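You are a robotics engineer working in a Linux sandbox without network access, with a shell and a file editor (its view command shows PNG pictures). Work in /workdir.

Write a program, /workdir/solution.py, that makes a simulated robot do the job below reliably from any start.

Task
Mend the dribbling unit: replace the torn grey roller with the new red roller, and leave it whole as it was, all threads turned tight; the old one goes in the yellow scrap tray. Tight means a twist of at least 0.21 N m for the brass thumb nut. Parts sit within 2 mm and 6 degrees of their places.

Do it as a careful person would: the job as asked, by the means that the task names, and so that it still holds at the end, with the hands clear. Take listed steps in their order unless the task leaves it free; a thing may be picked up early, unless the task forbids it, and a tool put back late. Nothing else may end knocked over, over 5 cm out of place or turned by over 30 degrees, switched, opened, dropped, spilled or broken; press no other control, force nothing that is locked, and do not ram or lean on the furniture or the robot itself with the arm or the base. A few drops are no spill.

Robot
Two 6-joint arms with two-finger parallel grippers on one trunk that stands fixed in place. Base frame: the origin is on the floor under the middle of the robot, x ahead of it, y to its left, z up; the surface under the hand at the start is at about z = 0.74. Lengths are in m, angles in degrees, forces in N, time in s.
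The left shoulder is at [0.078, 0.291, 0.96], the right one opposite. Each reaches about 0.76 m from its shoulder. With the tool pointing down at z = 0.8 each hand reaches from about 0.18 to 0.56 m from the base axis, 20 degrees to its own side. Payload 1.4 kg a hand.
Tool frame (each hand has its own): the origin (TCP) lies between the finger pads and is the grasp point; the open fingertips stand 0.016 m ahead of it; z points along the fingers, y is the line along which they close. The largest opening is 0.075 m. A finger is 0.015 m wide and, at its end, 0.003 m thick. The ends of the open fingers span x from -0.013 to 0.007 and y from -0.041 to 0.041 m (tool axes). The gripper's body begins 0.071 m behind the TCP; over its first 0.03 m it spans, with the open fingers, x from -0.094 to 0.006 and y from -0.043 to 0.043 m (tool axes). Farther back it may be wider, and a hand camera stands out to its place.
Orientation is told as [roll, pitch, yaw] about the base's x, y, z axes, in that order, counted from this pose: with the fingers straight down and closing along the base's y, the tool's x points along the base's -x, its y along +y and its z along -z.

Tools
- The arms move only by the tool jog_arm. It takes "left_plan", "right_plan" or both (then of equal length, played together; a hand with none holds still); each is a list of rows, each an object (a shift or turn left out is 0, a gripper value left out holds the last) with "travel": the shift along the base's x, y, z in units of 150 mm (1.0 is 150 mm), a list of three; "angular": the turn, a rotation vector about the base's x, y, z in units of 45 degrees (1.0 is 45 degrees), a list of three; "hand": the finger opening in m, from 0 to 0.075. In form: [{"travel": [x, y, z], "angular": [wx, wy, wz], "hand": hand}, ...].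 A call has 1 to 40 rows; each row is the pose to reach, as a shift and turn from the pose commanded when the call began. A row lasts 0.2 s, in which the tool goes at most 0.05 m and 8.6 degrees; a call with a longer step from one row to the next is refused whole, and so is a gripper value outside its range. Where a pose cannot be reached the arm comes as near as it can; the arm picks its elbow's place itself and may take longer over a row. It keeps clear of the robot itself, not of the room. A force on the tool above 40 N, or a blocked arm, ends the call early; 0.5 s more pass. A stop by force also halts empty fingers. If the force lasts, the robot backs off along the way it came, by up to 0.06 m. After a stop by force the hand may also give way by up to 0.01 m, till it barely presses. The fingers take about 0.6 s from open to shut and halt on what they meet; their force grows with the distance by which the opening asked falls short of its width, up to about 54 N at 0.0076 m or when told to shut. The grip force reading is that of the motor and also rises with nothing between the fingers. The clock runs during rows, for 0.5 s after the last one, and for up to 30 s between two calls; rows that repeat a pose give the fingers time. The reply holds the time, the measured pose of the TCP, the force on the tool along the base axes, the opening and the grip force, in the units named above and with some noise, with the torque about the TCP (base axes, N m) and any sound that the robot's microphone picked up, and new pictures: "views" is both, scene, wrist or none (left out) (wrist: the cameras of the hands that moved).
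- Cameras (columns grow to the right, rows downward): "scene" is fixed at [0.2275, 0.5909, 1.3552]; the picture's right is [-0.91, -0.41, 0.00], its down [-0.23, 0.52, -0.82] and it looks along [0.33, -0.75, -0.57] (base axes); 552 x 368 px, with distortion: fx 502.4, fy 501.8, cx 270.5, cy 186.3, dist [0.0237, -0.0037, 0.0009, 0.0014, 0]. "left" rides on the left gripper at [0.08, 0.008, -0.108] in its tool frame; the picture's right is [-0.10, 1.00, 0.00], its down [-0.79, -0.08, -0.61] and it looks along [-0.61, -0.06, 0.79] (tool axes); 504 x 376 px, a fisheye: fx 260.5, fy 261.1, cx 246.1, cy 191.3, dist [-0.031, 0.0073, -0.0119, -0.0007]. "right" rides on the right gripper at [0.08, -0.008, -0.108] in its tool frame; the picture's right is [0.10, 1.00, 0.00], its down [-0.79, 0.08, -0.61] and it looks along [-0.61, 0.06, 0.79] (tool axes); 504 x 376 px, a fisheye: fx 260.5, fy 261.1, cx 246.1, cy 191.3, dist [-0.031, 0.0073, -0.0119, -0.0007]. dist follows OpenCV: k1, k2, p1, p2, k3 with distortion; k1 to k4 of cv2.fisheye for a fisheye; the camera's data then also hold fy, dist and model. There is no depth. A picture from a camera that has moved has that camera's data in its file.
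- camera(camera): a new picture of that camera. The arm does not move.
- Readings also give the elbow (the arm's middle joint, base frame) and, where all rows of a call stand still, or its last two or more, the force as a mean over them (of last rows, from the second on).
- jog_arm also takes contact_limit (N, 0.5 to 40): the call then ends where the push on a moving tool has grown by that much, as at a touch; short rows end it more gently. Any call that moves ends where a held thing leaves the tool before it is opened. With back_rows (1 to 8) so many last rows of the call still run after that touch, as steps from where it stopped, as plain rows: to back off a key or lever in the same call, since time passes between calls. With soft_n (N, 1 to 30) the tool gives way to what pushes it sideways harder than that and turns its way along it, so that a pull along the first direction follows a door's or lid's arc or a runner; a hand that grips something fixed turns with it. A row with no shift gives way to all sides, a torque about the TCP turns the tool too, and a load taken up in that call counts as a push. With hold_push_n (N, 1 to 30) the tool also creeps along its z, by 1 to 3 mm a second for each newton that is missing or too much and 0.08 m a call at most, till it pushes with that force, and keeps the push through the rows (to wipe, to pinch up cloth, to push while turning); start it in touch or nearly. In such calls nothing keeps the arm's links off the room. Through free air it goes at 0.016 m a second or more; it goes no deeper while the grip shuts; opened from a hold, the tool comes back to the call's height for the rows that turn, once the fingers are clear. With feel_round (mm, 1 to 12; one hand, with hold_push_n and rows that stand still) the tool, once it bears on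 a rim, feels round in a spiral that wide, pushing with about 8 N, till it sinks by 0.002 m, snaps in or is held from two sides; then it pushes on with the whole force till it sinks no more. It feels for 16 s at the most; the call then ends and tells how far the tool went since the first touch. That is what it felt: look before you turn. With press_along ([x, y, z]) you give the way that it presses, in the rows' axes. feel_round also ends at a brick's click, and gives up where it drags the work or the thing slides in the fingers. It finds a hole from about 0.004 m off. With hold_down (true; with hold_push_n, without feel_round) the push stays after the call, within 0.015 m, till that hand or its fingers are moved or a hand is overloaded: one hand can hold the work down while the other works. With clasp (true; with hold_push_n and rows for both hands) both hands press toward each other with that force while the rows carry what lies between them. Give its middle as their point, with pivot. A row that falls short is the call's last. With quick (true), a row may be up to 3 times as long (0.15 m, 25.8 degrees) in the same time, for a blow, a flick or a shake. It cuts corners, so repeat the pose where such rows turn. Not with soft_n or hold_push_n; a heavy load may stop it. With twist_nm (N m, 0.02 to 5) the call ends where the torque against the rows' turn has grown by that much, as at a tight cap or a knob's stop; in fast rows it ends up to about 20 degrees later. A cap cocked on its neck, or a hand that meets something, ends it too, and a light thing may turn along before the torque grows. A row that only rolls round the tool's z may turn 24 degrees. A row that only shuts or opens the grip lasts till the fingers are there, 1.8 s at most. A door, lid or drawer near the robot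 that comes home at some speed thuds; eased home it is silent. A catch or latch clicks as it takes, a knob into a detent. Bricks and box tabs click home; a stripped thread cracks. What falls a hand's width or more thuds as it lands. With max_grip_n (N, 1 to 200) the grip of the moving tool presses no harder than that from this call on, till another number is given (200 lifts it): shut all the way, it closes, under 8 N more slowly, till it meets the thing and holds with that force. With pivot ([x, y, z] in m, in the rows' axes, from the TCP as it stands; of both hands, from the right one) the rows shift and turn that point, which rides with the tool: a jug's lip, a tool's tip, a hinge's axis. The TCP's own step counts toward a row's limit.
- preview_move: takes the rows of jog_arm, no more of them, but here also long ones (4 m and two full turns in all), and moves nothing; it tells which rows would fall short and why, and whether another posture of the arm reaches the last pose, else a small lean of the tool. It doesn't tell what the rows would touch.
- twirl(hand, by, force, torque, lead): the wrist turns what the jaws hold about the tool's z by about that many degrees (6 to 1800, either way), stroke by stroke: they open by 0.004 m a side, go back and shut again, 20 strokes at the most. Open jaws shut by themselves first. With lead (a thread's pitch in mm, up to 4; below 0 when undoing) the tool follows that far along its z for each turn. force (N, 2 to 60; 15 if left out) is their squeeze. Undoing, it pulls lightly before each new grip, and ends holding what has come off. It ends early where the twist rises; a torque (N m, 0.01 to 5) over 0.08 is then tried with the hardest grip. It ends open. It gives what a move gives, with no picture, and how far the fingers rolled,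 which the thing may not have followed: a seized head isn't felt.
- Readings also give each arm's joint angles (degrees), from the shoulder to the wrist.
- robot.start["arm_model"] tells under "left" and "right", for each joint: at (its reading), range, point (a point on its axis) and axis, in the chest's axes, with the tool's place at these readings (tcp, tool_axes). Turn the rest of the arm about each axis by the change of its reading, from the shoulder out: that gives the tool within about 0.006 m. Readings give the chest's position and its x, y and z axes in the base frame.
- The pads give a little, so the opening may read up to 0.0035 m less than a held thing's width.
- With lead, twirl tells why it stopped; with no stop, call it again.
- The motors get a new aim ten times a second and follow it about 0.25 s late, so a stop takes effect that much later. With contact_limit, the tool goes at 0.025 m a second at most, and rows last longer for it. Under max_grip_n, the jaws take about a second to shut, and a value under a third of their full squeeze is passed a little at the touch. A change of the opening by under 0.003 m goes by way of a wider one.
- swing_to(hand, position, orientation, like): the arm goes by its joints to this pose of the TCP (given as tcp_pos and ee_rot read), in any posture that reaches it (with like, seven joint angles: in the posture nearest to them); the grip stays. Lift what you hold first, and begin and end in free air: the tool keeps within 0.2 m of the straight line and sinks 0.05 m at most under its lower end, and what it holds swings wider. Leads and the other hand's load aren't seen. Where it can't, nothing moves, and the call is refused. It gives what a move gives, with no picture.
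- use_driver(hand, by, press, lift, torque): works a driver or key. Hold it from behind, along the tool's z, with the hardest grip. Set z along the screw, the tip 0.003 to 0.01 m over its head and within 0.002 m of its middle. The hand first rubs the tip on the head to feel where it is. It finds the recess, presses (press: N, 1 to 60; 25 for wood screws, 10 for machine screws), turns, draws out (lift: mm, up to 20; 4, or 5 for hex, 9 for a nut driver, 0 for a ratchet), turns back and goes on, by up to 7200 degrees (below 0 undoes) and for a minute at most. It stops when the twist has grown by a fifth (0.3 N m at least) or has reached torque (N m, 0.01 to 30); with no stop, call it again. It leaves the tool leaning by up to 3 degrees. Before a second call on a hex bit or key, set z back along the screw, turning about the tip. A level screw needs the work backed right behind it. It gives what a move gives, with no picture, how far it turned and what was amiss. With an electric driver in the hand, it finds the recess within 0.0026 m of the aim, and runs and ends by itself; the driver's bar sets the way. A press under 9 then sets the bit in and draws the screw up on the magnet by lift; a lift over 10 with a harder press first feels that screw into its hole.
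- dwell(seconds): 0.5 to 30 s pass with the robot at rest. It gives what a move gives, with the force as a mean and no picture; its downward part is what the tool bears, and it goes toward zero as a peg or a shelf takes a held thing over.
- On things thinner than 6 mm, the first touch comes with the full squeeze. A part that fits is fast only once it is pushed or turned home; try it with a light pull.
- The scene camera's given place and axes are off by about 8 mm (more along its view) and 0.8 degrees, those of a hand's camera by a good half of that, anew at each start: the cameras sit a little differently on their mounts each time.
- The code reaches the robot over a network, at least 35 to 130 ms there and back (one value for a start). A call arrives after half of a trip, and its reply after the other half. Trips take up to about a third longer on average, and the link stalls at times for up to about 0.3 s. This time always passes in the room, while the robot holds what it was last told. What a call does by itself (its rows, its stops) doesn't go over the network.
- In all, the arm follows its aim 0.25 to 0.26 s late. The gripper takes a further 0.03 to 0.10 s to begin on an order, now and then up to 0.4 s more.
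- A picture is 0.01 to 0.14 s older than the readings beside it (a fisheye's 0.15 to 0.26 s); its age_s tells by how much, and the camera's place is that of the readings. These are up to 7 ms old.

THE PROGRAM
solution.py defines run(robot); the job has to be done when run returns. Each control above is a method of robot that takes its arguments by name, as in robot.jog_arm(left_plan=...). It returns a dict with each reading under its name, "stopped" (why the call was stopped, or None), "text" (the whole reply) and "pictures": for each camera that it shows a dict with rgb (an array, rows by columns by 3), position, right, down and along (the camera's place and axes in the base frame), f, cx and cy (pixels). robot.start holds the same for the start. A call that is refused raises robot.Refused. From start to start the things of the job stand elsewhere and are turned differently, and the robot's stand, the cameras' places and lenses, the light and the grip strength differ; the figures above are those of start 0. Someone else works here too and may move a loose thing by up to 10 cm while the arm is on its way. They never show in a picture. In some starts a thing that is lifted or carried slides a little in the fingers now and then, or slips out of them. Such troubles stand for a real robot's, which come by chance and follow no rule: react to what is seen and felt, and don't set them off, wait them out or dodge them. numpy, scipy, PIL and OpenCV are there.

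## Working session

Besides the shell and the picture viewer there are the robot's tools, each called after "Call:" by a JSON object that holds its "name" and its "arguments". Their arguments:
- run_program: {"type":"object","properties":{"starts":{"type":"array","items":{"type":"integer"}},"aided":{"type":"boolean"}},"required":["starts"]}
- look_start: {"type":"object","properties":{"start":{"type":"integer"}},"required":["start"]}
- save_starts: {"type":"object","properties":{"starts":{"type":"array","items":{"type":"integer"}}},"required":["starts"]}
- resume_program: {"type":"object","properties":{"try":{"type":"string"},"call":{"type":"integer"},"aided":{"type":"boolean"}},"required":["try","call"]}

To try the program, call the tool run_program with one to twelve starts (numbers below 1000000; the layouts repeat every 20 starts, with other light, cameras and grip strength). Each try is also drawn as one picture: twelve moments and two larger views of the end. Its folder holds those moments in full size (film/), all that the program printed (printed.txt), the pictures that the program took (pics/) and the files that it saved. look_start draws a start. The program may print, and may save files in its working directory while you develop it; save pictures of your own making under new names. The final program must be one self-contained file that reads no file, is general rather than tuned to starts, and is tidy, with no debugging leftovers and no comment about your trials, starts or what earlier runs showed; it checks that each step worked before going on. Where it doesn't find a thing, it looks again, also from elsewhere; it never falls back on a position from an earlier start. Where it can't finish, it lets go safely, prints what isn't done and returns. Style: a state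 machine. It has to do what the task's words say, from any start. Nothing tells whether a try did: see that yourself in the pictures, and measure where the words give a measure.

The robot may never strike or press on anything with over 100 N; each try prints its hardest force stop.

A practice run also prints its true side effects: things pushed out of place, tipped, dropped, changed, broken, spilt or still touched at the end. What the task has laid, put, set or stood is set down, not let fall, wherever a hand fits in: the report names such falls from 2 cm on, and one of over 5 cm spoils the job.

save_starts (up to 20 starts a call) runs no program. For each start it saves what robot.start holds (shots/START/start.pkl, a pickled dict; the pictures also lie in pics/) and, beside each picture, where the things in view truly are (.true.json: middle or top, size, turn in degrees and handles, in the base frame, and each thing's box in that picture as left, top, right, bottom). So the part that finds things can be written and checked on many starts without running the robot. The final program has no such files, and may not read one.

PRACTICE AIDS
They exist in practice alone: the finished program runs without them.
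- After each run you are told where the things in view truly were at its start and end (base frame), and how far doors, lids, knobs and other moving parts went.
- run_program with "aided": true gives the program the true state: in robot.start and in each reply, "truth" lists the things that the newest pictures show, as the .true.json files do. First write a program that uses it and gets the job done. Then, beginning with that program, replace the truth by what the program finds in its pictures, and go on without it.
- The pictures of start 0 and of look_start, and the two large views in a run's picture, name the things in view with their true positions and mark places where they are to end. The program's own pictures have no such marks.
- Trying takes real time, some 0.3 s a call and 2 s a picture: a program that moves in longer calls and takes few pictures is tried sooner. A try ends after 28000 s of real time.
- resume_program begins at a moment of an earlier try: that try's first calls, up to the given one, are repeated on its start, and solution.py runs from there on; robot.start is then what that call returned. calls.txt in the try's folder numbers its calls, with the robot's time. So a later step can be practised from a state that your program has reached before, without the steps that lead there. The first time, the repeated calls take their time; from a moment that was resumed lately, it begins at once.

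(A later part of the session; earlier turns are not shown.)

```bash
cd /workdir; ls; ls dev src runs ckpt; cat src/a_geo.py src/b_model.py src/c_parts.py
```

```text
ckpt
dev
pics
runs
shots
solution.py
src
start0
v
ckpt:
off1.pkl

dev:
an2.py
an4.py
ba.py
ba0.py
ba1.py
ba2.py
ba3.py
base.py
cam.py
crop.py
kin.py
lib.py
mk.sh
mont.py
p1.py
p2.py
p3.py
p4.py
p5.py
p6.py
tlib.py

runs:
002_start19
003_start2
004_start2
004_start7
005_start2
006_start2
006_start6
006_start7
007_start2
008_start2

src:
a_geo.py
b_model.py
c_parts.py
d_vis.py
e_arm.py
"""Mend the dribbling unit: swap the torn grey roller for the new red one.

The wrist cameras fit edge models of the unit and its parts to every picture, which gives the
hand's true place whatever the joint readings say. A state machine takes the unit apart, swaps
the roller, puts the unit together again and checks each step by sight or by touch.
"""
import itertools

import cv2
import numpy as np
from scipy import ndimage
from scipy.spatial import ConvexHull
from scipy.spatial.transform import Rotation

MM = 0.001
TABLE_Z = 0.74
X, Y, Z = np.eye(3)
FINGERS_DOWN = np.diag([-1.0, 1.0, -1.0])


# ---------------------------------------------------------------------------------- geometry

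def vec(*millimetres):
    return np.array(millimetres, float) * MM


def norm(v):
    return float(np.linalg.norm(v))


def unit_vector(v):
    return v / (np.linalg.norm(v, axis=-1, keepdims=True) + 1e-12)


def wrap(degrees):
    return (degrees + 180) % 360 - 180


def turn(rotvec):
    return Rotation.from_rotvec(rotvec).as_matrix()


def rotvec_of(matrix):
    return Rotation.from_matrix(matrix).as_rotvec()


def pose(position=(0, 0, 0), rotation=np.eye(3)):
    result = np.eye(4)
    result[:3, :3], result[:3, 3] = rotation, position
    return result


def inverse(frame):
    return pose(-frame[:3, :3].T @ frame[:3, 3], frame[:3, :3].T)


def apply(frame, points):
    return points @ frame[:3, :3].T + frame[:3, 3]


def upright(position, yaw=0.0):
    return pose(position, turn(Z * np.radians(yaw)))


def yaw_of(frame):
    return float(np.degrees(np.arctan2(-frame[0, 1], frame[1, 1])))


def shifted(frame, shift):
    return pose(frame[:3, 3] + shift, frame[:3, :3])


def nudged(frame, twist, about=None):
    """The frame turned by twist[3:] about a point (its origin by default), then shifted."""
    about = frame[:3, 3] if about is None else about
    rotation = turn(twist[3:])
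    return pose(about + twist[:3] + rotation @ (frame[:3, 3] - about), rotation @ frame[:3, :3])


def difference(goal, frame):
    """The twist by which nudged() takes the frame to the goal."""
    return np.r_[goal[:3, 3] - frame[:3, 3], rotvec_of(goal[:3, :3] @ frame[:3, :3].T)]


def tool_axes(yaw, lean):
    """Fingers down, leaning forward by lean about the line on which they close."""
    return turn(Z * np.radians(yaw)) @ turn(-Y * np.radians(lean)) @ FINGERS_DOWN


# ------------------------------------------------------------------------------ shape models

NOTHING, STEEL, DARK, BLUE, BRASS, RED, WHITE, YELLOW, FINGER = range(9)
EDGE_STEP = 1.5 * MM


class Solid:
    """A convex body bounded by planes and, if it is a cylinder, by its round wall."""

    def __init__(self, planes, colour, ridges=(), axis=None, centre=None, radius=None, span=None):
        self.planes, self.colour, self.ridges = np.array(planes, float), colour, ridges
        self.axis, self.centre, self.radius, self.span = axis, centre, radius, span

    def radial(self, vectors):
        return vectors - (vectors @ self.axis)[..., None] * self.axis

    def contains(self, points):
        inside = (points @ self.planes[:, :3].T + self.planes[:, 3] <= 0).all(axis=1)
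        if self.axis is not None:
            inside &= np.linalg.norm(self.radial(points - self.centre), axis=1) <= self.radius
        return inside

    def hit(self, eye, rays):
        """How far each ray goes before it enters the body; infinite if it misses."""
        slope = rays @ self.planes[:, :3].T
        reach = -(self.planes[:, :3] @ eye + self.planes[:, 3]) / np.where(slope == 0, 1e-12, slope)
        enter = np.where(slope < 0, reach, -np.inf).max(axis=1)
        leave = np.where(slope >= 0, reach, np.inf).min(axis=1)
        if self.axis is not None:
            start, across = self.radial(eye - self.centre), self.radial(rays)
            a, b = (across ** 2).sum(axis=1) + 1e-12, across @ start
            square = b * b - a * (start @ start - self.radius ** 2)
            root = np.sqrt(np.maximum(square, 0))
            enter = np.where(square > 0, np.maximum(enter, (-b - root) / a), np.inf)
            leave = np.minimum(leave, (-b + root) / a)
        return np.where((enter < leave) & (enter > 0), enter, np.inf)

    def edges(self):
        """Points on the edges, with the outward normals of the two faces that meet there."""
        if self.axis is not None:
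            first = np.roll(self.axis, 1)
            angles = np.linspace(0, 2 * np.pi, max(12, int(6.3 * self.radius / EDGE_STEP)), False)
            out = np.outer(np.cos(angles), first) + np.outer(np.sin(angles), np.cross(self.axis, first))
            for end, sign in zip(self.span, (-1, 1)):
                yield (self.centre + end * self.axis + self.radius * out, out,
                       np.tile(sign * self.axis, (len(out), 1)))
        for start, end, first, second in self.ridges:
            points = points_along(start, end)
            yield points, np.tile(first, (len(points), 1)), np.tile(second, (len(points), 1))

    def outline(self, eye):
        """The two lines along which a cylinder's wall turns out of sight."""
        toward = self.radial(eye - self.centre)
        cosine = min(self.radius / norm(toward), 1.0)
        toward = unit_vector(toward)
        for sign in (-1, 1):
            out = cosine * toward + sign * np.sqrt(1 - cosine ** 2) * np.cross(self.axis, toward)
            yield points_along(*(self.centre + self.radius * out + end * self.axis for end in self.span))


def points_along(start, end):
    count = max(1, int(norm(end - start) / EDGE_STEP - 0.37))
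    return start + np.outer((np.arange(count) + 1) / (count + 1), end - start)


def hull(colour, corners):
    corners = np.array(corners, float) * MM
    skin, faces = ConvexHull(corners), {}
    for triangle, plane in zip(skin.simplices, skin.equations):
        for pair in itertools.combinations(sorted(triangle), 2):
            faces.setdefault(pair, []).append(plane[:3])
    ridges = [(corners[i], corners[j], first, second)
              for (i, j), (first, second) in sorted(faces.items()) if first @ second < 0.9]
    return Solid(np.unique(skin.equations.round(9), axis=0), colour, ridges)


def box(colour, xs, ys, zs):
    return hull(colour, list(itertools.product(xs, ys, zs)))


def cylinder(colour, axis, centre, radius, span):
    span = np.sort(span) * MM
    planes = [np.r_[-axis, span[0]], np.r_[axis, -span[1]]]
    return Solid(planes, colour, (), axis, vec(*centre), radius * MM, span)


class Shape:
    """A rigid thing made of solids; the blinds only hide what lies behind them."""

    def __init__(self, solids, blinds=()):
        self.solids, self.bodies = list(solids), list(solids) + list(blinds)
        points, tangents = [np.zeros((0, 3))], [np.zeros((0, 3))]
        for solid in self.solids:
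            for spots, first, second in solid.edges():
                corner, left, right = (self.colour_at(spots + 0.3 * MM * way)
                                       for way in (first + second, first - second, second - first))
                flush = (corner == NOTHING) & ((left == solid.colour) | (right == solid.colour))
                buried = (left != NOTHING) & (right != NOTHING)
                crease = (corner == solid.colour) & ~buried
                keep = ~(flush | buried | crease)
                points.append(spots[keep])
                tangents.append(unit_vector(np.cross(first, second))[keep])
        self.points, self.tangents = np.vstack(points), np.vstack(tangents)

    def colour_at(self, points):
        colours = np.full(len(points), NOTHING)
        for solid in self.solids:
            colours[solid.contains(points)] = solid.colour
        return colours

    def edge_points(self, eye):
        points, tangents = [self.points], [self.tangents]
        for solid in self.solids:
            if solid.axis is not None:
                for line in solid.outline(eye):
                    points.append(line)
                    tangents.append(np.tile(solid.axis, (len(line), 1)))
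        return np.vstack(points), np.vstack(tangents)


def cast(scene, rays):
    """Distance and colour of what each ray from the camera meets first."""
    depth, colours = np.full(len(rays), np.inf), np.full(len(rays), NOTHING)
    for shape, frame in scene:
        eye, local = inverse(frame)[:3, 3], rays @ frame[:3, :3]
        for solid in shape.bodies:
            reach = solid.hit(eye, local)
            nearer = reach < depth
            depth[nearer], colours[nearer] = reach[nearer], solid.colour
    return depth, colours


# The unit's frame lies on the table under the middle of its plate: y runs along the roller away
# from the gear, x from the roller toward the studs. All sizes are in millimetres.
SIDES = (-1, 1)
STUDS = {side: vec(17, 52 * side, 0) for side in SIDES}
CHEEK_TOP, BRIDGE_TOP, STUD_TOP = 46 * MM, 56 * MM, 69 * MM
ROLLER_SEAT = vec(-14, 0, 38)
NUT_WIDTH, RIB_WIDTH, ROLLER_WIDTH = 27.5 * MM, 16 * MM, 26 * MM

RIG = Shape(
    [box(DARK, (-48, 48), (-85, 85), (0, 7))]
    + [box(STEEL, (-30, 30), (47 * side, 59 * side), (7, 46)) for side in SIDES]
    + [cylinder(WHITE, Z, (41 * end, 78 * side, 0), 1.9, (6, 7.8)) for end in SIDES for side in SIDES],
    [box(STEEL, (-10, 15), (-47, 5), (8, 30))])
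BRIDGE = Shape(
    [box(BLUE, (-12, 12), (-60, 60), (0, 10)), box(BLUE, (-8, 8), (-25.5, 25.5), (9, 21.7))]
    + [box(BLUE, (-44, -11), (46 * side, 60 * side), (0, 10)) for side in SIDES])
NUT = Shape([cylinder(BRASS, Z, (0, 0, 0), 13.75, (5.3, 14.2))])
OLD_ROLLER = Shape([cylinder(STEEL, Y, (0, 0, 0), 13, (-46, 34))])

FINGER_TIP = [(6.3, 0, 16), (6.3, 2.9, 16), (-3.7, 0, 16), (-3.7, 2.9, 16)]
FINGER_NECK = [(6, 0, 3.4), (6, 5.4, 3.4), (-15, 0, 3.4), (-15, 2.9, 3.4)]
FINGER_ROOT = [(7, 0, -70), (7, 38, -58), (-62, 0, -70), (-40, 35, -60)]


def fingers(opening):
    def pair(corners):
        return [hull(FINGER, [(x, side * (y + opening / MM / 2), z) for x, y, z in corners]) for side in SIDES]
    return Shape(pair(FINGER_TIP + FINGER_NECK),
                 pair(FINGER_NECK + FINGER_ROOT) + [box(FINGER, (-90, 12), (-70, 70), (-100, -58))])
```

```bash
cd /workdir; cat src/d_vis.py src/e_arm.py
```

```text
# ------------------------------------------------------------------------------------ vision

def ramp(values, low, high):
    return np.clip((values - low) / (high - low), 0, 1).astype(np.float32)


def sample(image, pixels):
    pixels = pixels.astype(np.float32)
    return cv2.remap(image, pixels[..., 0], pixels[..., 1], cv2.INTER_LINEAR,
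                     borderMode=cv2.BORDER_REPLICATE)


class View:
    """One picture with its lens, its colour maps and the camera's pose."""

    def __init__(self, picture):
        self.focal = np.array([picture["f"], picture["fy"]])
        self.centre = np.array([picture["cx"], picture["cy"]])
        self.dist, self.fisheye = picture["dist"], picture["model"] == "fisheye"
        axes = np.array([picture["right"], picture["down"], picture["along"]]).T
        self.camera = pose(picture["position"], Rotation.from_matrix(axes).as_matrix())
        rgb = picture["rgb"].astype(np.float32)
        top, low = rgb.max(axis=2), rgb.min(axis=2)
        grey = np.median(rgb[(top - low < 0.2 * top) & (low > 0.8 * np.percentile(low, 70))], axis=0)
        self.rgb = rgb = rgb * (150 / grey)
        red, green, blue = cv2.split(rgb)
        total = red + green + blue + 15
        self.light = 0.3 * red + 0.55 * green + 0.15 * blue
        self.tint = {BLUE: ramp((blue - red) / total, 0.06, 0.18),
                     BRASS: ramp((green - blue) / total, 0.07, 0.17) * ramp(red - green, -8, 0),
                     RED: ramp((red - green) / total, 0.14, 0.26) * ramp((green - blue) / total, 0.15, 0.1)}
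        self.tint[YELLOW] = self.tint[BRASS]
        self.plain = 1 - np.maximum.reduce(list(self.tint.values()))
        layers = cv2.GaussianBlur(cv2.merge([self.light, 0.4 * (red - green), 0.4 * (blue - green)]), (0, 0), 0.5)
        self.slopes = [cv2.Sobel(layers, cv2.CV_32F, dx, 1 - dx, scale=0.125) for dx in (1, 0)]
        self.level = cv2.blur(self.light, (7, 7)) + 25
        dark = ndimage.label(top < 14)[0]
        rim = np.isin(dark, dark[[0, 0, -1, -1], [0, -1, 0, -1]]) & (dark > 0)
        self.valid = cv2.erode((~rim).astype(np.float32), np.ones((7, 7)), borderValue=0)

    def stretch(self, x):
        k, square = self.dist, x * x
        if self.fisheye:
            return 1 + square * (k[0] + square * (k[1] + square * (k[2] + square * k[3])))
        return 1 + square * (k[0] + square * (k[1] + square * k[4]))

    def pixels(self, points):
        """Where points in the camera's own axes fall in the picture."""
        radius = np.hypot(points[..., 0], points[..., 1]) + 1e-12
        x = np.minimum(np.arctan2(radius, points[..., 2]), 1.3)
        x = x if self.fisheye else np.tan(x)
        return self.centre + self.focal * points[..., :2] * (x * self.stretch(x) / radius)[..., None]

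    def rays(self, pixels):
        flat = (np.asarray(pixels, float) - self.centre) / self.focal
        radius = x = np.linalg.norm(flat, axis=-1) + 1e-12
        for _ in range(8):
            x = radius / self.stretch(np.minimum(x, 1.3))
        angle = x if self.fisheye else np.arctan(x)
        return np.concatenate([flat * (np.sin(angle) / radius)[..., None], np.cos(angle)[..., None]], -1)

    def project(self, points):
        return self.pixels(apply(inverse(self.camera), points))

    def on_level(self, pixels, height):
        """Where the rays through these pixels meet a level plane."""
        rays, eye = self.rays(pixels) @ self.camera[:3, :3].T, self.camera[:3, 3]
        return eye + rays * ((height - eye[2]) / np.minimum(rays[..., 2], -1e-3))[..., None]

    def local(self, scene):
        back = inverse(self.camera)
        return [(shape, back @ frame) for shape, frame in scene]

    def visible(self, points, scene):
        """Which of these points lie in the picture, hidden by nothing in the scene."""
        points = apply(inverse(self.camera), points)
        depth = cast(self.local(scene), unit_vector(points))[0]
        inside = sample(self.valid, self.pixels(points)[None])[0] > 0.99
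        return inside & (depth > np.linalg.norm(points, axis=1) - 1.2 * MM)

    def likeness(self, colours, others, pixels):
        """How well the picture shows each colour, given the colour across the edge."""
        tints = {colour: sample(image, pixels) for colour, image in self.tint.items()}
        result = sample(self.plain, pixels)
        result[colours == NOTHING] = 1
        for colour, values in tints.items():
            own, beside = colours == colour, (colours == NOTHING) & (others == colour)
            result[own], result[beside] = values[own], 1 - values[beside]
        return result


class Edges:
    """The visible edge points of some shapes, and the picture's edges found across each."""

    def __init__(self, view, moving, others, reach):
        scene = moving + others
        points, tangents = [], []
        for shape, frame in moving:
            spots, along = shape.edge_points((inverse(frame) @ view.camera)[:3, 3])
            points.append(apply(frame, spots))
            tangents.append(along @ frame[:3, :3].T)
        points, tangents = np.vstack(points), np.vstack(tangents)
        pixels = view.project(points)
        along = view.project(points + 0.1 * MM * tangents) - pixels
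        normals = unit_vector(along[:, ::-1] * [1, -1])
        sides = [cast(view.local(scene), view.rays(pixels + sign * normals))[1] for sign in (-1.5, 1.5)]
        keep = view.visible(points, scene) & ((sides[0] != NOTHING) | (sides[1] != NOTHING))
        fingers = (sides[0] == FINGER).astype(int) + (sides[1] == FINGER)
        keep &= fingers == (moving[0][0].solids[0].colour == FINGER)
        self.view, self.index = view, np.flatnonzero(keep)
        self.points, self.pixels, self.normals = points[keep], pixels[keep], normals[keep]
        self.sides = [side[keep] for side in sides]
        self.weights = (np.clip(np.linalg.norm(along[keep], axis=1) / 0.15, 0, 1)
                        * np.where(self.sides[0] == self.sides[1], 0.4, 1.0))
        self.steps = np.arange(-reach - 0.5, reach + 0.75, 0.5)
        if keep.any():
            self.measure()

    def measure(self):
        view, normals = self.view, self.normals[:, None, :]
        pixels = self.pixels[:, None, :] + self.steps[None, :, None] * normals
        dx, dy = (sample(slope, pixels) for slope in view.slopes)
        across = dx * normals[..., :1] + dy * normals[..., 1:]
        slope = np.linalg.norm(across, axis=2)
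        aslant = np.linalg.norm(dy * normals[..., :1] - dx * normals[..., 1:], axis=2)
        strength = np.maximum(slope - aslant, 0) / sample(view.level, pixels)
        score = strength ** 2 / (strength ** 2 + 0.035 ** 2) * sample(view.valid, pixels)
        for sign, (own, other) in zip((-1, 1), (self.sides, self.sides[::-1])):
            score *= 0.1 + 0.9 * view.likeness(own, other, pixels + 2 * sign * normals)
            darker = np.isin(own, (DARK, FINGER)) & np.isin(other, (NOTHING, WHITE))
            score[darker] *= across[darker, :, 0] * sign < 0
        before, here, after = slope[:, :-2], slope[:, 1:-1], slope[:, 2:]
        self.scores = score[:, 1:-1] * ((here > before) & (here >= after))
        self.scores *= here / (ndimage.maximum_filter1d(here, 13, axis=1) + 1e-6)
        self.steps = self.steps[1:-1]
        self.places = self.steps + 0.25 * (before - after) / np.minimum(before - 2 * here + after, -1e-6)

    def rates(self, basis, about):
        """Pixels across each edge for one unit of each motion in the basis."""
        moved = [self.points + 0.01 * (twist[:3] + np.cross(twist[3:], self.points - about)) for twist in basis]
        return ((self.view.project(np.array(moved)) - self.pixels) * self.normals).sum(axis=2).T / 0.01

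    def nearest(self, expected, width):
        """The best edge near each expected place, and how much it counts."""
        worth = self.scores * np.exp(-0.5 * (np.clip(self.places - expected[:, None], -99, 99) / width) ** 2)
        rows, best = np.arange(len(worth)), worth.argmax(axis=1)
        return np.clip(self.places[rows, best], -99, 99), worth[rows, best]

    def search(self, rates, start, random):
        """The motion, of many tried, that lays most of the model's edges on the picture's."""
        spread, best = np.ones(len(start)), np.zeros(len(start))
        rows = np.arange(len(rates))[::1 + len(rates) // 400]
        gaps = self.steps[:, None] - self.steps[None, :]
        for width in (3.0, 2.2, 1.6, 1.2, 1.0):
            table = (self.scores[rows, :, None] * np.exp(-0.5 * (gaps / width) ** 2)).max(axis=1)
            table[:, [0, -1]] = 0
            trials = best + np.r_[[0 * best], random.normal(size=(1500, len(best)))] * spread
            columns = np.clip(np.rint(2 * (trials @ rates[rows].T - self.steps[0])), 0, len(gaps) - 1)
            worth = table[np.arange(len(rows)), columns.astype(int)] @ self.weights[rows]
            worth = worth / self.weights[rows].sum() - 0.002 * ((trials + start) ** 2).sum(axis=1)
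            elite = trials[np.argsort(-worth)[:30]]
            best, spread = elite[0], 1.2 * elite.std(axis=0) + 0.03
        return best


class Fit:
    """Moves shapes, within the motions of a basis of one-sigma twists, onto their edges in a view."""

    def __init__(self, view, moving, others, basis, about, reaches=(14, 7, 3, 3)):
        self.motion, self.match, self.count = np.eye(4), 0.0, 0.0
        self.amounts, self.spread = np.zeros(len(basis)), np.eye(len(basis))
        random = np.random.default_rng(0)
        for reach in reaches:
            edges = Edges(view, [(shape, self.motion @ frame) for shape, frame in moving], others, reach)
            if len(edges.points) < 12:
                self.match = 0.0
                return
            rates = edges.rates(basis, about + self.amounts @ basis[:, :3])
            step = edges.search(rates, self.amounts, random) if reach > 4 else 0 * self.amounts
            for width in (1.8, 1.4, 1.0, 0.8, 0.8):
                places, worth = edges.nearest(rates @ step, width)
                weighted = rates.T * worth * edges.weights
                self.spread = np.linalg.inv(weighted @ rates + np.eye(len(step)))
                step = self.spread @ (weighted @ places - self.amounts)
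            self.amounts = self.amounts + step
            self.motion = nudged(np.eye(4), self.amounts @ basis, about)
            self.count = float(worth @ edges.weights)
            self.match = self.count / edges.weights.sum()


def freedom(shifts, turns, frame=np.eye(4)):
    """A basis of shifts (mm) along and turns (degrees) about a frame's axes."""
    basis = np.zeros((6, 6))
    basis[:3, :3] = (frame[:3, :3] * vec(*shifts)).T
    basis[3:, 3:] = (frame[:3, :3] * np.radians(turns)).T
    return basis[np.r_[shifts, turns] != 0]


# -------------------------------------------------------------------------------------- arms

ROW_SHIFT, ROW_TURN = 0.15, np.radians(45)
JOINTS = [0, 1, 3, 4, 5, 6]


class Trouble(Exception):
    """A step did not work; the text says what."""


class Linkage:
    """One arm's joints, from the model that the robot gives."""

    def __init__(self, model, chest):
        self.zero = np.radians(model["at"])[JOINTS]
        self.limits = np.radians(model["range"])[JOINTS].T
        self.points = apply(chest, np.array(model["point"])[JOINTS])
        self.axes = unit_vector(np.array(model["axis"])[JOINTS] @ chest[:3, :3].T)
        self.tool = chest @ pose(model["tcp"], Rotation.from_matrix(np.array(model["tool_axes"]).T).as_matrix())

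    def forward(self, angles):
        """The tool's pose, its twist for each joint's turn, and the joints' places."""
        frame, points, axes = np.eye(4), [], []
        for point, axis, rotation in zip(self.points, self.axes, turn(self.axes * (angles - self.zero)[:, None])):
            points.append(apply(frame, point))
            axes.append(frame[:3, :3] @ axis)
            frame = frame @ pose(point - rotation @ point, rotation)
        tool, points, axes = frame @ self.tool, np.array(points), np.array(axes)
        return tool, np.vstack([np.cross(axes, tool[:3, 3] - points).T, axes.T]), points

    def solve(self, goal, angles=None):
        """Joint angles for a pose, or None where it is out of reach."""
        if angles is None:
            angles = np.radians([0, 45, 75, 45, 90, 0])
        scale = np.array([1, 1, 1, 0.2, 0.2, 0.2])
        for _ in range(30):
            tool, rates, _ = self.forward(angles)
            error, rates = scale * difference(goal, tool), scale[:, None] * rates
            if norm(error) < 0.02 * MM:
                return angles
            step = np.linalg.solve(rates.T @ rates + 1e-5 * np.eye(6), rates.T @ error)
            angles = np.clip(angles + step * min(1, 0.4 / np.abs(step).max()), *self.limits)
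            angles[2] = max(angles[2], np.radians(16))
        return None

    def ease(self, goal):
        """Degrees by which the joints stay clear of their ends and of a stretched elbow."""
        angles = self.solve(goal)
        if angles is None:
            return -90.0
        return float(np.degrees(min(np.min(angles - self.limits[0]), np.min(self.limits[1] - angles),
                                    angles[2] - np.radians(30))))


class Hand:
    """One arm with its gripper and camera. Poses are true ones unless named read or aim."""

    def __init__(self, robot, name):
        self.robot, self.name = robot, name
        start = robot.start
        self.linkage = Linkage(start["arm_model"][name],
                               pose(start["chest position"], np.array(start["chest axes"]).T))
        self.note(start)
        self.aim = self.read
        self.mount = inverse(self.read) @ View(start["pictures"][name]).camera
        self.sightings = []
        self.offset = np.zeros(6)

    def note(self, reply):
        def get(key):
            return np.array(reply[f"{self.name}_{key}"])
        axes = Rotation.from_euler("xyz", get("ee_rot"), degrees=True).as_matrix() @ FINGERS_DOWN
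        self.read = pose(get("tcp_pos"), axes)
        self.angles = np.radians(get("joint angles"))[JOINTS]
        self.force, self.torque = get("ft_force"), get("torque")
        self.opening, self.squeeze = float(get("opening")), float(get("grip_force"))
        self.reply = reply

    def error_at(self, read):
        return self.offset

    @property
    def pose(self):
        return nudged(self.read, self.error_at(self.read))

    def as_read(self, goal):
        return nudged(goal, -self.error_at(goal))

    def play(self, aims, openings=None, **options):
        """Sends one call of rows; tells why it was stopped, if it was."""
        rows = []
        for index, aim in enumerate(aims):
            twist = difference(aim, self.aim)
            rows.append({"travel": (twist[:3] / ROW_SHIFT).tolist(), "angular": (twist[3:] / ROW_TURN).tolist()})
            if openings is not None:
                rows[-1]["hand"] = float(openings[index])
        reply = self.robot.jog_arm(**{f"{self.name}_plan": rows}, **options)
        self.note(reply)
        short = any(key.startswith(f"{self.name} hand") for key in reply)
        self.aim = self.read if reply["stopped"] or short else aims[-1]
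        return reply["stopped"]

    def line(self, start, end, step=0.03, degrees=7.0):
        twist = difference(end, start)
        count = int(np.ceil(max(norm(twist[:3]) / step, np.degrees(norm(twist[3:])) / degrees, 1)))
        return [nudged(start, twist * (index + 1) / count) for index in range(count)]

    def move(self, goal, step=0.03, opening=None, rest=1, **options):
        aims = self.line(self.aim, self.as_read(goal), step)
        aims += aims[-1:] * rest
        for first in range(0, len(aims), 40):
            part = aims[first:first + 40]
            stopped = self.play(part, None if opening is None else [opening] * len(part), **options)
            if stopped:
                return stopped
        return None

    def settle(self, goal, within=0.6 * MM, tries=6):
        """Works off the joints' lag until the readings agree with the goal."""
        goal = self.as_read(goal)
        for _ in range(tries):
            error = difference(goal, self.read)
            if norm(error[:3]) < within:
                break
            self.play([nudged(self.aim, error * 0.8)] * 2)

    def grip(self, opening, rows=3, **options):
        self.play([self.aim] * rows, [opening] * rows, **options)

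    def look(self):
        self.note(self.robot.dwell(seconds=0.5))
        reply = self.robot.camera(camera=self.name)
        view = View(reply["pictures"][self.name])
        view.camera = self.pose @ self.mount
        return view

    def own(self):
        return [(fingers(self.opening), self.pose)]

    def calibrate(self, view):
        """Finds where the camera truly sits, from the fingertips in its picture."""
        tool = self.pose
        fit = Fit(view, self.own(), [], freedom((4, 4, 4), (0.1, 0.1, 0.1), tool), view.camera[:3, 3], (24, 12, 6, 3, 3))
        if fit.match > 0.6:
            self.mount = inverse(fit.motion @ tool) @ view.camera
        return fit.match

    def locate(self, view, scene, others=(), shift=5, degrees=2, reaches=(20, 10, 5, 3, 3)):
        tool = self.pose
        fit = Fit(view, scene, self.own() + list(others), freedom([shift] * 3, [degrees] * 3), tool[:3, 3], reaches)
        if fit.match > 0.4:
            view.camera = inverse(fit.motion) @ view.camera
            self.offset = difference(inverse(fit.motion) @ tool, self.read)
        return fit
```

```bash
cd /workdir; cat dev/tlib.py dev/mk.sh dev/lib.py dev/p5.py dev/p6.py dev/mont.py dev/crop.py
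```

```text
import pickle,time
np.set_printoptions(precision=2,suppress=True,linewidth=200,formatter={'float':lambda x:'%6.2f'%x})
LOG=[]
def fmt(tw): return np.r_[tw[:3]*1000,np.degrees(tw[3:])]
def truth(rep,name): return [t for t in rep['truth'] if t['name']==name and 'centre' in t]
_look=Hand.look
def look(self,tag=''):
    self.note(self.robot.dwell(seconds=0.5))
    reply=self.robot.camera(camera=self.name)
    view=View(reply['pictures'][self.name]); view.camera=self.pose@self.mount
    self.truth=reply.get('truth')
    LOG.append(dict(hand=self.name,tag=tag,pic=reply['pictures'][self.name],read=self.read,aim=self.aim,angles=self.angles,opening=self.opening,force=self.force,torque=self.torque,mount=self.mount,truth=self.truth,view=view))
    return view
Hand.look=look
def save(robot):
    for l in LOG:
        if 'view' in l: l['camera']=l.pop('view').camera
    pickle.dump(dict(log=LOG,start={k:v for k,v in robot.start.items() if k!='pictures'}),open('log.pkl','wb'))
def whole(U): return [(RIG,U),(BRIDGE,U@pose(vec(17,0,46)))]+[(NUT,U@pose(STUDS[s]+Z*BRIDGE_TOP)) for s in SIDES]
def held(point,yaw,lean,G=vec(0.5,0,11)):
    R=tool_axes(yaw,lean); return pose(point-R@G,R)
def prepare(robot):
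    H={n:Hand(robot,n) for n in ('left','right')}
    for n,s in (('left',1),('right',-1)):
        h=H[n]; h.move(pose([0.24,0.36*s,0.97],tool_axes(0,5))); h.move(pose([0.24,0.36*s,0.90],tool_axes(0,-5)))
        print(n,h.calibrate(h.look('cal')),h.mount[:3,3]*1000)
    return H
def unit_true(robot):
    return pose(np.array(truth(robot.start,'blue clamp bridge')[0]['centre'])-vec(1,0,57))
def st(h,tag=''):
    print(tag,'t%.0f'%h.reply['clock'],'lag',fmt(difference(h.read,h.aim))[:3],'F',h.force,'T',h.torque,'o %.1f'%(h.opening*1000),h.squeeze,h.reply['stopped'] or '',[f'{k}: {v}' for k,v in h.reply.items() if not k.startswith(('left_','right_','chest','left joints','right joints')) and k not in('stopped','text','clock','truth','pictures')] or '')
def tr(rep,name): return [(t['centre'],t['yaw'],t['tilt']) for t in truth(rep,name)]
def arc(h,p0,p1,y0,y1,lean,deg=8.3):
    n=int(np.ceil(abs(y1-y0)/deg))
    return [h.as_read(held(p0+(p1-p0)*k/n,y0+(y1-y0)*k/n,lean)) for k in range(1,n+1)]
class Counted:
    def __init__(s,robot,n=0): s.r=robot; s.n=n; s.start=robot.start; s.Refused=robot.Refused; s.t={}
    def __getattr__(s,k):
        f=getattr(s.r,k)
        def g(**kw):
            t=time.time(); r=f(**kw); s.n+=1; s.t[k]=s.t.get(k,0)+time.time()-t; return r
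        return g
def ckpt(robot,name,H,**extra):
    pickle.dump((robot.n,{n:{k:v for k,v in h.__dict__.items() if k not in('robot','linkage')} for n,h in H.items()},{n:h.linkage.__dict__ for n,h in H.items()},extra),open(f'/workdir/ckpt/{name}.pkl','wb'))
    print('CKPT',name,robot.n,{k:round(v) for k,v in robot.t.items()})
def restore(robot,name):
    n,HH,LL,extra=pickle.load(open(f'/workdir/ckpt/{name}.pkl','rb')); robot=Counted(robot,n); H={}
    for k in HH:
        h=Hand.__new__(Hand); h.__dict__.update(HH[k]); h.robot=robot; h.linkage=Linkage.__new__(Linkage); h.linkage.__dict__.update(LL[k]); H[k]=h
    return robot,H,extra
#!/bin/bash
cd /workdir; cat src/[a-e]_*.py dev/tlib.py dev/$1 > solution.py
import glob,pickle,sys
for _f in sorted(glob.glob('/workdir/src/[a-y]_*.py')): exec(compile(open(_f).read(),_f,'exec'))
from mont import mont
np.set_printoptions(precision=2,suppress=True,linewidth=200)
def draw(view,moving,others=(),s=3,box=None,gamma=0.6,pad=12,col=None):
    im=(255*np.clip(view.rgb[:,:,::-1]/255.,0,1)**gamma).astype(np.uint8)
    e=Edges(view,list(moving),list(others),3)
    if box is None:
        if len(e.pixels)==0: box=(0,0,504,376)
        else:
            lo=np.maximum(e.pixels.min(0)-pad,0).astype(int);hi=(e.pixels.max(0)+pad).astype(int); box=(*lo,*hi)
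    x0,y0,x1,y1=box
    c=cv2.resize(im[y0:y1,x0:x1],None,fx=s,fy=s,interpolation=cv2.INTER_CUBIC)
    if len(e.pixels):
      pl,w=e.nearest(np.zeros(len(e.pixels)),0.8)
      for p,ww in zip(e.pixels,w):
        q=((p-[x0,y0]+.5)*s-.5)*16
        cv2.circle(c,(int(q[0]),int(q[1])),14,col or ((0,255,0) if ww>0.3 else (0,0,255)),-1,cv2.LINE_AA,4)
    return c
def run(robot):
    H=prepare(robot); U=unit_true(robot); h=H['left']; old=[(OLD_ROLLER,U@pose(ROLLER_SEAT))]
    c=apply(U,STUDS[1]+Z*0.0655); d=c-h.linkage.points[0]; rad=np.degrees(np.arctan2(d[1],d[0])); lean=30
    h.move(held(c+Z*0.04,rad,lean),opening=0.0375); f=h.locate(h.look(),whole(U),old,8,3,(40,24,12,6,3,3)); print(f.match,fmt(h.offset))
    y0,y1=rad-50,rad+50
    h.move(held(c+Z*0.018,y0,lean)); f=h.locate(h.look(),whole(U),old); print(f.match,fmt(h.offset))
    h.move(held(c,y0,lean),step=0.008); f=h.locate(h.look(),whole(U),old); print(f.match,fmt(h.offset),fmt(difference(h.pose,held(c,y0,lean))))
    for k in range(4):
        h.play([h.as_read(held(c,y0,lean))]*4,[0.02]*4); st(h,'grip')
        if k==0: h.look()
        A=arc(h,c,c,y0,y1,lean)
        for part in ([A[:3],A[3:6],A[6:]] if k==0 else [A]):
            h.play(part); st(h,'turn'); print(tr(h.reply,'brass thumb nut'))
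        if k==0: h.look(); print(h.truth[:3])
        h.grip(0.0375); st(h,'open')
        if k in(0,3): f=h.locate(h.look(),whole(U),old); print(f.match,fmt(difference(h.pose,held(c,y1,lean))),tr({'truth':h.truth},'brass thumb nut'))
        h.play(arc(h,c,c,y1,y0,lean)); st(h,'back')
    save(robot)
def run(robot):
    print(robot.start.keys())
    D=pickle.load(open('/workdir/runs/007_start2/log.pkl','rb')); S=pickle.load(open('/workdir/shots/2/start.pkl','rb'))
    now=robot.start; robot=Counted(robot,43); robot.start=S
    H={n:Hand(robot,n) for n in ('left','right')}
    for n in H: H[n].note(now); H[n].aim=H[n].read; H[n].mount=[l for l in D['log'] if l['hand']==n][-1]['mount']
    H['right'].mount[:3,3]=vec(80.1,-6.71,-106.13)
    h=H['left']; U=pose([0.49,0.05,0.74]); old=[(OLD_ROLLER,U@pose(ROLLER_SEAT))]
    h.aim=shifted(h.read,-vec(3.97,0.67,2.18))
    c=apply(U,STUDS[1]+Z*0.0665); d=c-h.linkage.points[0]; rad=np.degrees(np.arctan2(d[1],d[0])); lean=30
    y0,y1=rad-50,rad+50
    f=h.locate(h.look(),whole(U),old); print(f.match,fmt(h.offset))
    y0,y1=rad-60,rad+60; back=arc(h,c,c,rad-50,y0,lean)
    for k in range(40):
        A=arc(h,c,c+Z*0.004,y0,y1,lean,15)
        rows=back+[back[-1]]*3+A; ops=[0.0375]*(len(back)+1)+[0.024]*(2+len(A))
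        h.play(rows,ops,quick=True); st(h,str(k)); T=truth(h.reply,'brass thumb nut')[0]; print('     ',T['centre'],T['yaw'],T['tilt'],T['foot_top_z'],(h.pose[2,3]-held(c,y1,lean)[2,3])*1000)
        if T['centre'][2]>0.8205 or h.reply['stopped']: break
        if h.pose[2,3]-held(c,y1,lean)[2,3]>0.0035:
            z=h.read[2,3]; h.play([shifted(h.aim,Z*0.006)]*2); st(h,'  pull'); print('     ',(h.read[2,3]-z)*1000,tr(h.reply,'brass thumb nut')[0])
            if h.read[2,3]-z>0.003: break
        c[2]=T['centre'][2]+0.0025
        back=[h.aim]*2+arc(h,c,c,y1,y0,lean,15)
    h.look()
    ckpt(robot,'off1',H,U=U,c=c,y1=y1)
    save(robot)
import cv2,numpy as np,sys,glob
def mont(ims,out,cols=3,scale=1,labels=None):
    ims=[cv2.resize(i,None,fx=scale,fy=scale,interpolation=cv2.INTER_CUBIC) if scale!=1 else i.copy() for i in ims]
    H=max(i.shape[0] for i in ims);W=max(i.shape[1] for i in ims)
    cols=min(cols,len(ims)); rows=(len(ims)+cols-1)//cols
    M=np.zeros((rows*H,cols*W,3),np.uint8)
    for k,i in enumerate(ims):
        cv2.putText(i,str(labels[k] if labels else k),(4,18),0,0.6,(0,255,0),2)
        M[k//cols*H:k//cols*H+i.shape[0],k%cols*W:k%cols*W+i.shape[1]]=i
    cv2.imwrite(out,M)
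if __name__=='__main__':
    fs=sys.argv[3:]
    mont([cv2.imread(f) for f in fs],'/workdir/v/a.png',int(sys.argv[1]),float(sys.argv[2]),[f.split('/')[-1][:-4] for f in fs])
import cv2,numpy as np,sys
from mont import mont
def crop(f,x0,y0,x1,y1,s,gamma=0.6,grid=False):
    im=cv2.imread(f) if isinstance(f,str) else f
    im=(255*(im/255.)**gamma).astype(np.uint8)
    c=cv2.resize(im[y0:y1,x0:x1],None,fx=s,fy=s,interpolation=cv2.INTER_CUBIC)
    if grid:
        for x in range((x0+9)//10*10,x1,10):
            X=int((x-x0+.5)*s); cv2.line(c,(X,0),(X,6),(0,255,255),1)
            if x%20==0: cv2.putText(c,str(x),(X-12,18),0,0.4,(0,255,255),1)
        for y in range((y0+9)//10*10,y1,10):
            Y=int((y-y0+.5)*s); cv2.line(c,(0,Y),(6,Y),(0,255,255),1)
            if y%20==0: cv2.putText(c,str(y),(8,Y+4),0,0.4,(0,255,255),1)
    return c
```

View /workdir/start0/pics/000_scene.png

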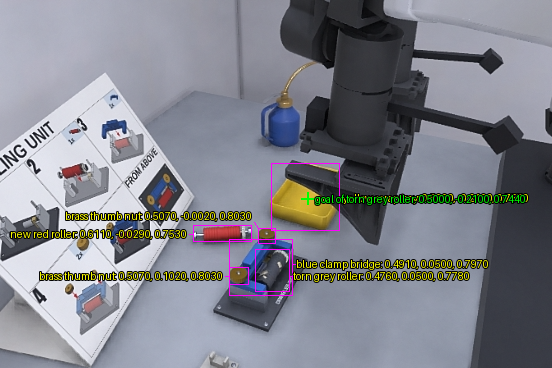

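```bash
cd /workdir; ls runs/007_start2 runs/007_start2/pics runs/008_start2 runs/008_start2/pics; cat runs/007_start2/printed.txt | cut -c1-250; cat runs/008_start2/printed.txt | cut -c1-300; cat runs/007_start2/calls.txt | cut -c1-150 | tail -30
```

```text
runs/007_start2:
calls.txt
film
film.png
log.pkl
pics
printed.txt
solution.py

runs/007_start2/pics:
000_left.json
000_left.png
000_right.json
000_right.png
000_scene.json
000_scene.png
005_left.json
005_left.png
010_right.json
010_right.png
013_left.json
013_left.png
017_left.json
017_left.png
020_left.json
020_left.png
024_left.json
024_left.png
030_left.json
030_left.png
033_left.json
033_left.png
052_left.json
052_left.png

runs/008_start2:
calls.txt
film
film.png
log.pkl
pics
printed.txt
solution.py

runs/008_start2/pics:
057_left.json
057_left.png
062_left.json
062_left.png
left 0.8882609175203156 [ 79.81   8.26 -111.79]
right 0.8705053760331944 [ 80.10  -6.71 -106.13]
0.6421175694751029 [ -1.62   2.73   0.25  -0.81   0.98   2.21]
0.6339643345531629 [ -2.93   3.22   0.23   0.41   1.57   2.20]
0.6448136266802598 [ -2.79   3.33   0.64   0.44   1.65   2.11] [  0.01   1.37   2.16   0.29   0.28   0.34]
grip t26 lag [ -0.59   0.47   2.06] F [  3.80  -0.10   6.30] T [  0.14   0.22  -0.03] o 26.8 54.2  
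turn t28 lag [ -1.79  -0.59   2.16] F [  1.00   1.80   6.40] T [ -0.06  -0.21  -0.03] o 26.8 54.9  
[([0.507, 0.102, 0.803], -69.0, 0), ([0.507, -0.002, 0.803], -90.0, 0)]
turn t29 lag [ -2.01   0.38   1.96] F [ -1.20  -1.20   8.20] T [  0.17  -0.16  -0.08] o 26.8 54.7  
[([0.507, 0.102, 0.803], -46.0, 0), ([0.507, -0.002, 0.803], -90.0, 0)]
turn t31 lag [ -3.74   1.06   2.06] F [ -3.50   2.70   4.60] T [  0.31   0.40  -0.07] o 26.8 54.2  
[([0.507, 0.102, 0.803], 7.0, 0), ([0.507, -0.002, 0.803], -90.0, 0)]
[{'name': 'new red roller', 'centre': [0.512, 0.177, 0.753], 'size': [0.108, 0.026, 0.026], 'yaw': 9.0, 'tilt': 0, 'foot_top_z': [0.74, 0.766]}, {'name': 'blue clamp bridge', 'centre': [0.491, 0.05, 0.797], 'size': [0.12, 0.056, 0.022], 'yaw': -90.0,
open t35 lag [ -3.54   1.56   2.86] F [  0.00  -0.70   0.40] T [  0.04   0.00   0.00] o 37.8 0.0  
0.6282809009810535 [ -1.39   0.20   1.78   0.12  -1.35  -1.41] [([0.507, 0.102, 0.803], 8.0, 0), ([0.507, -0.002, 0.803], -90.0, 0)]
back t40 lag [  3.06   0.80   0.88] F [ -4.10   0.40   0.00] T [  0.00  -0.06   0.07] o 37.8 0.1  
grip t42 lag [  2.16   0.80   1.48] F [ -0.10  -0.70   1.40] T [  0.13  -0.13   0.07] o 26.3 54.4  
turn t45 lag [ -2.39  -1.60   1.58] F [ -4.10   2.40   1.90] T [ -0.16   0.21  -0.09] o 26.4 53.7  
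[([0.507, 0.102, 0.803], 105.0, 0), ([0.507, -0.002, 0.803], -90.0, 0)]
open t47 lag [ -2.59  -0.60   1.68] F [  0.80  -0.80  -0.10] T [ -0.01  -0.01   0.06] o 37.5 0.1  
back t50 lag [  4.16   0.10   2.08] F [ -5.10   1.00  -0.40] T [  0.04  -0.04   0.03] o 37.5 0.0  
grip t51 lag [  1.66   0.20   1.68] F [ -5.20   1.60  -0.70] T [  0.03  -0.23   0.06] o 25.6 48.1  
turn t55 lag [ -2.89  -1.50   1.88] F [ -5.10   2.40   3.50] T [ -0.02   0.19  -0.07] o 25.5 47.5  
[([0.507, 0.102, 0.804], -157.0, 0), ([0.507, -0.002, 0.803], -90.0, 0)]
open t57 lag [ -1.59  -0.40   2.98] F [ -0.20  -0.30  -0.20] T [  0.00   0.01   0.02] o 38.0 0.1  
back t60 lag [  3.96   0.60   1.58] F [ -5.00   1.40   0.30] T [  0.00  -0.02   0.04] o 38.0 0.0  
grip t62 lag [  1.46   0.50   0.98] F [  2.60  -1.40   3.10] T [  0.14   0.00   0.06] o 26.9 53.7  
turn t65 lag [ -2.39  -1.40   1.48] F [ -4.50   1.60   2.80] T [ -0.01   0.25  -0.08] o 26.3 53.4  
[([0.507, 0.102, 0.804], -58.0, 0), ([0.507, -0.002, 0.803], -90.0, 0)]
open t67 lag [ -2.99   0.10   1.38] F [ -0.30  -0.30   0.00] T [  0.02   0.05   0.01] o 37.6 0.2  
0.6320549002400014 [ -2.49   0.47   1.28  -0.28   0.96  -1.36] [([0.507, 0.102, 0.804], -57.0, 0), ([0.507, -0.002, 0.803], -90.0, 0)]
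back t72 lag [  3.97   0.67   2.18] F [ -5.50   1.20   0.00] T [  0.00  -0.03   0.05] o 37.6 0.0  
dict_keys(['stopped', 'text', 'clock', 'left_tcp_pos', 'left_ee_rot', 'left_ft_force', 'left_torque', 'left_opening', 'left_grip_force', 'left_joint angles', 'left_elbow', 'right_tcp_pos', 'right_ee_rot', 'right_ft_force', 'right_torque', 'right_opening', 'right_grip_force', 'right_joint angles', 'r
0.6317283915714755 [ -2.70   3.33   0.09   0.16   1.64   2.24]
0 t76 lag [ -3.21   0.52  -1.59] F [ -3.50   1.50  -3.20] T [  0.15   0.12  -0.07] o 26.8 21.0  
      [0.507, 0.102, 0.804] 58.0 0 [0.797, 0.811] 2.414399660574884
1 t82 lag [  0.00   0.00   0.00] F [  3.00  -0.90  -0.10] T [  0.07   0.04   0.05] o 23.8 0.1 stopped in row 21 (left hand): the held thing left the tool; the commanded pose is now the measured one ['stopped in row 21 (left hand): the held thing left the tool; the commanded pose is now the measured 
      [0.507, 0.102, 0.805] 110.0 0 [0.798, 0.812] 7.014399660574933
CKPT off1 49 {'dwell': 5, 'camera': 5, 'jog_arm': 28}
14 20.4 s camera
15 22.6 s jog_arm
16 23.6 s dwell
17 23.7 s camera
18 25.7 s jog_arm
19 26.8 s dwell
20 26.9 s camera
21 28.1 s jog_arm
22 29.3 s jog_arm
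23 31.3 s jog_arm
24 32.4 s dwell
25 32.5 s camera
26 34.8 s jog_arm
27 35.8 s dwell
28 35.9 s camera
29 40.1 s jog_arm
30 41.7 s jog_arm
31 44.9 s jog_arm
32 46.7 s jog_arm
33 49.9 s jog_arm
34 51.4 s jog_arm
35 54.6 s jog_arm
36 56.9 s jog_arm
37 60.0 s jog_arm
38 61.6 s jog_arm
39 64.8 s jog_arm
40 66.6 s jog_arm
41 67.7 s dwell
42 67.8 s camera
43 71.8 s jog_arm
```

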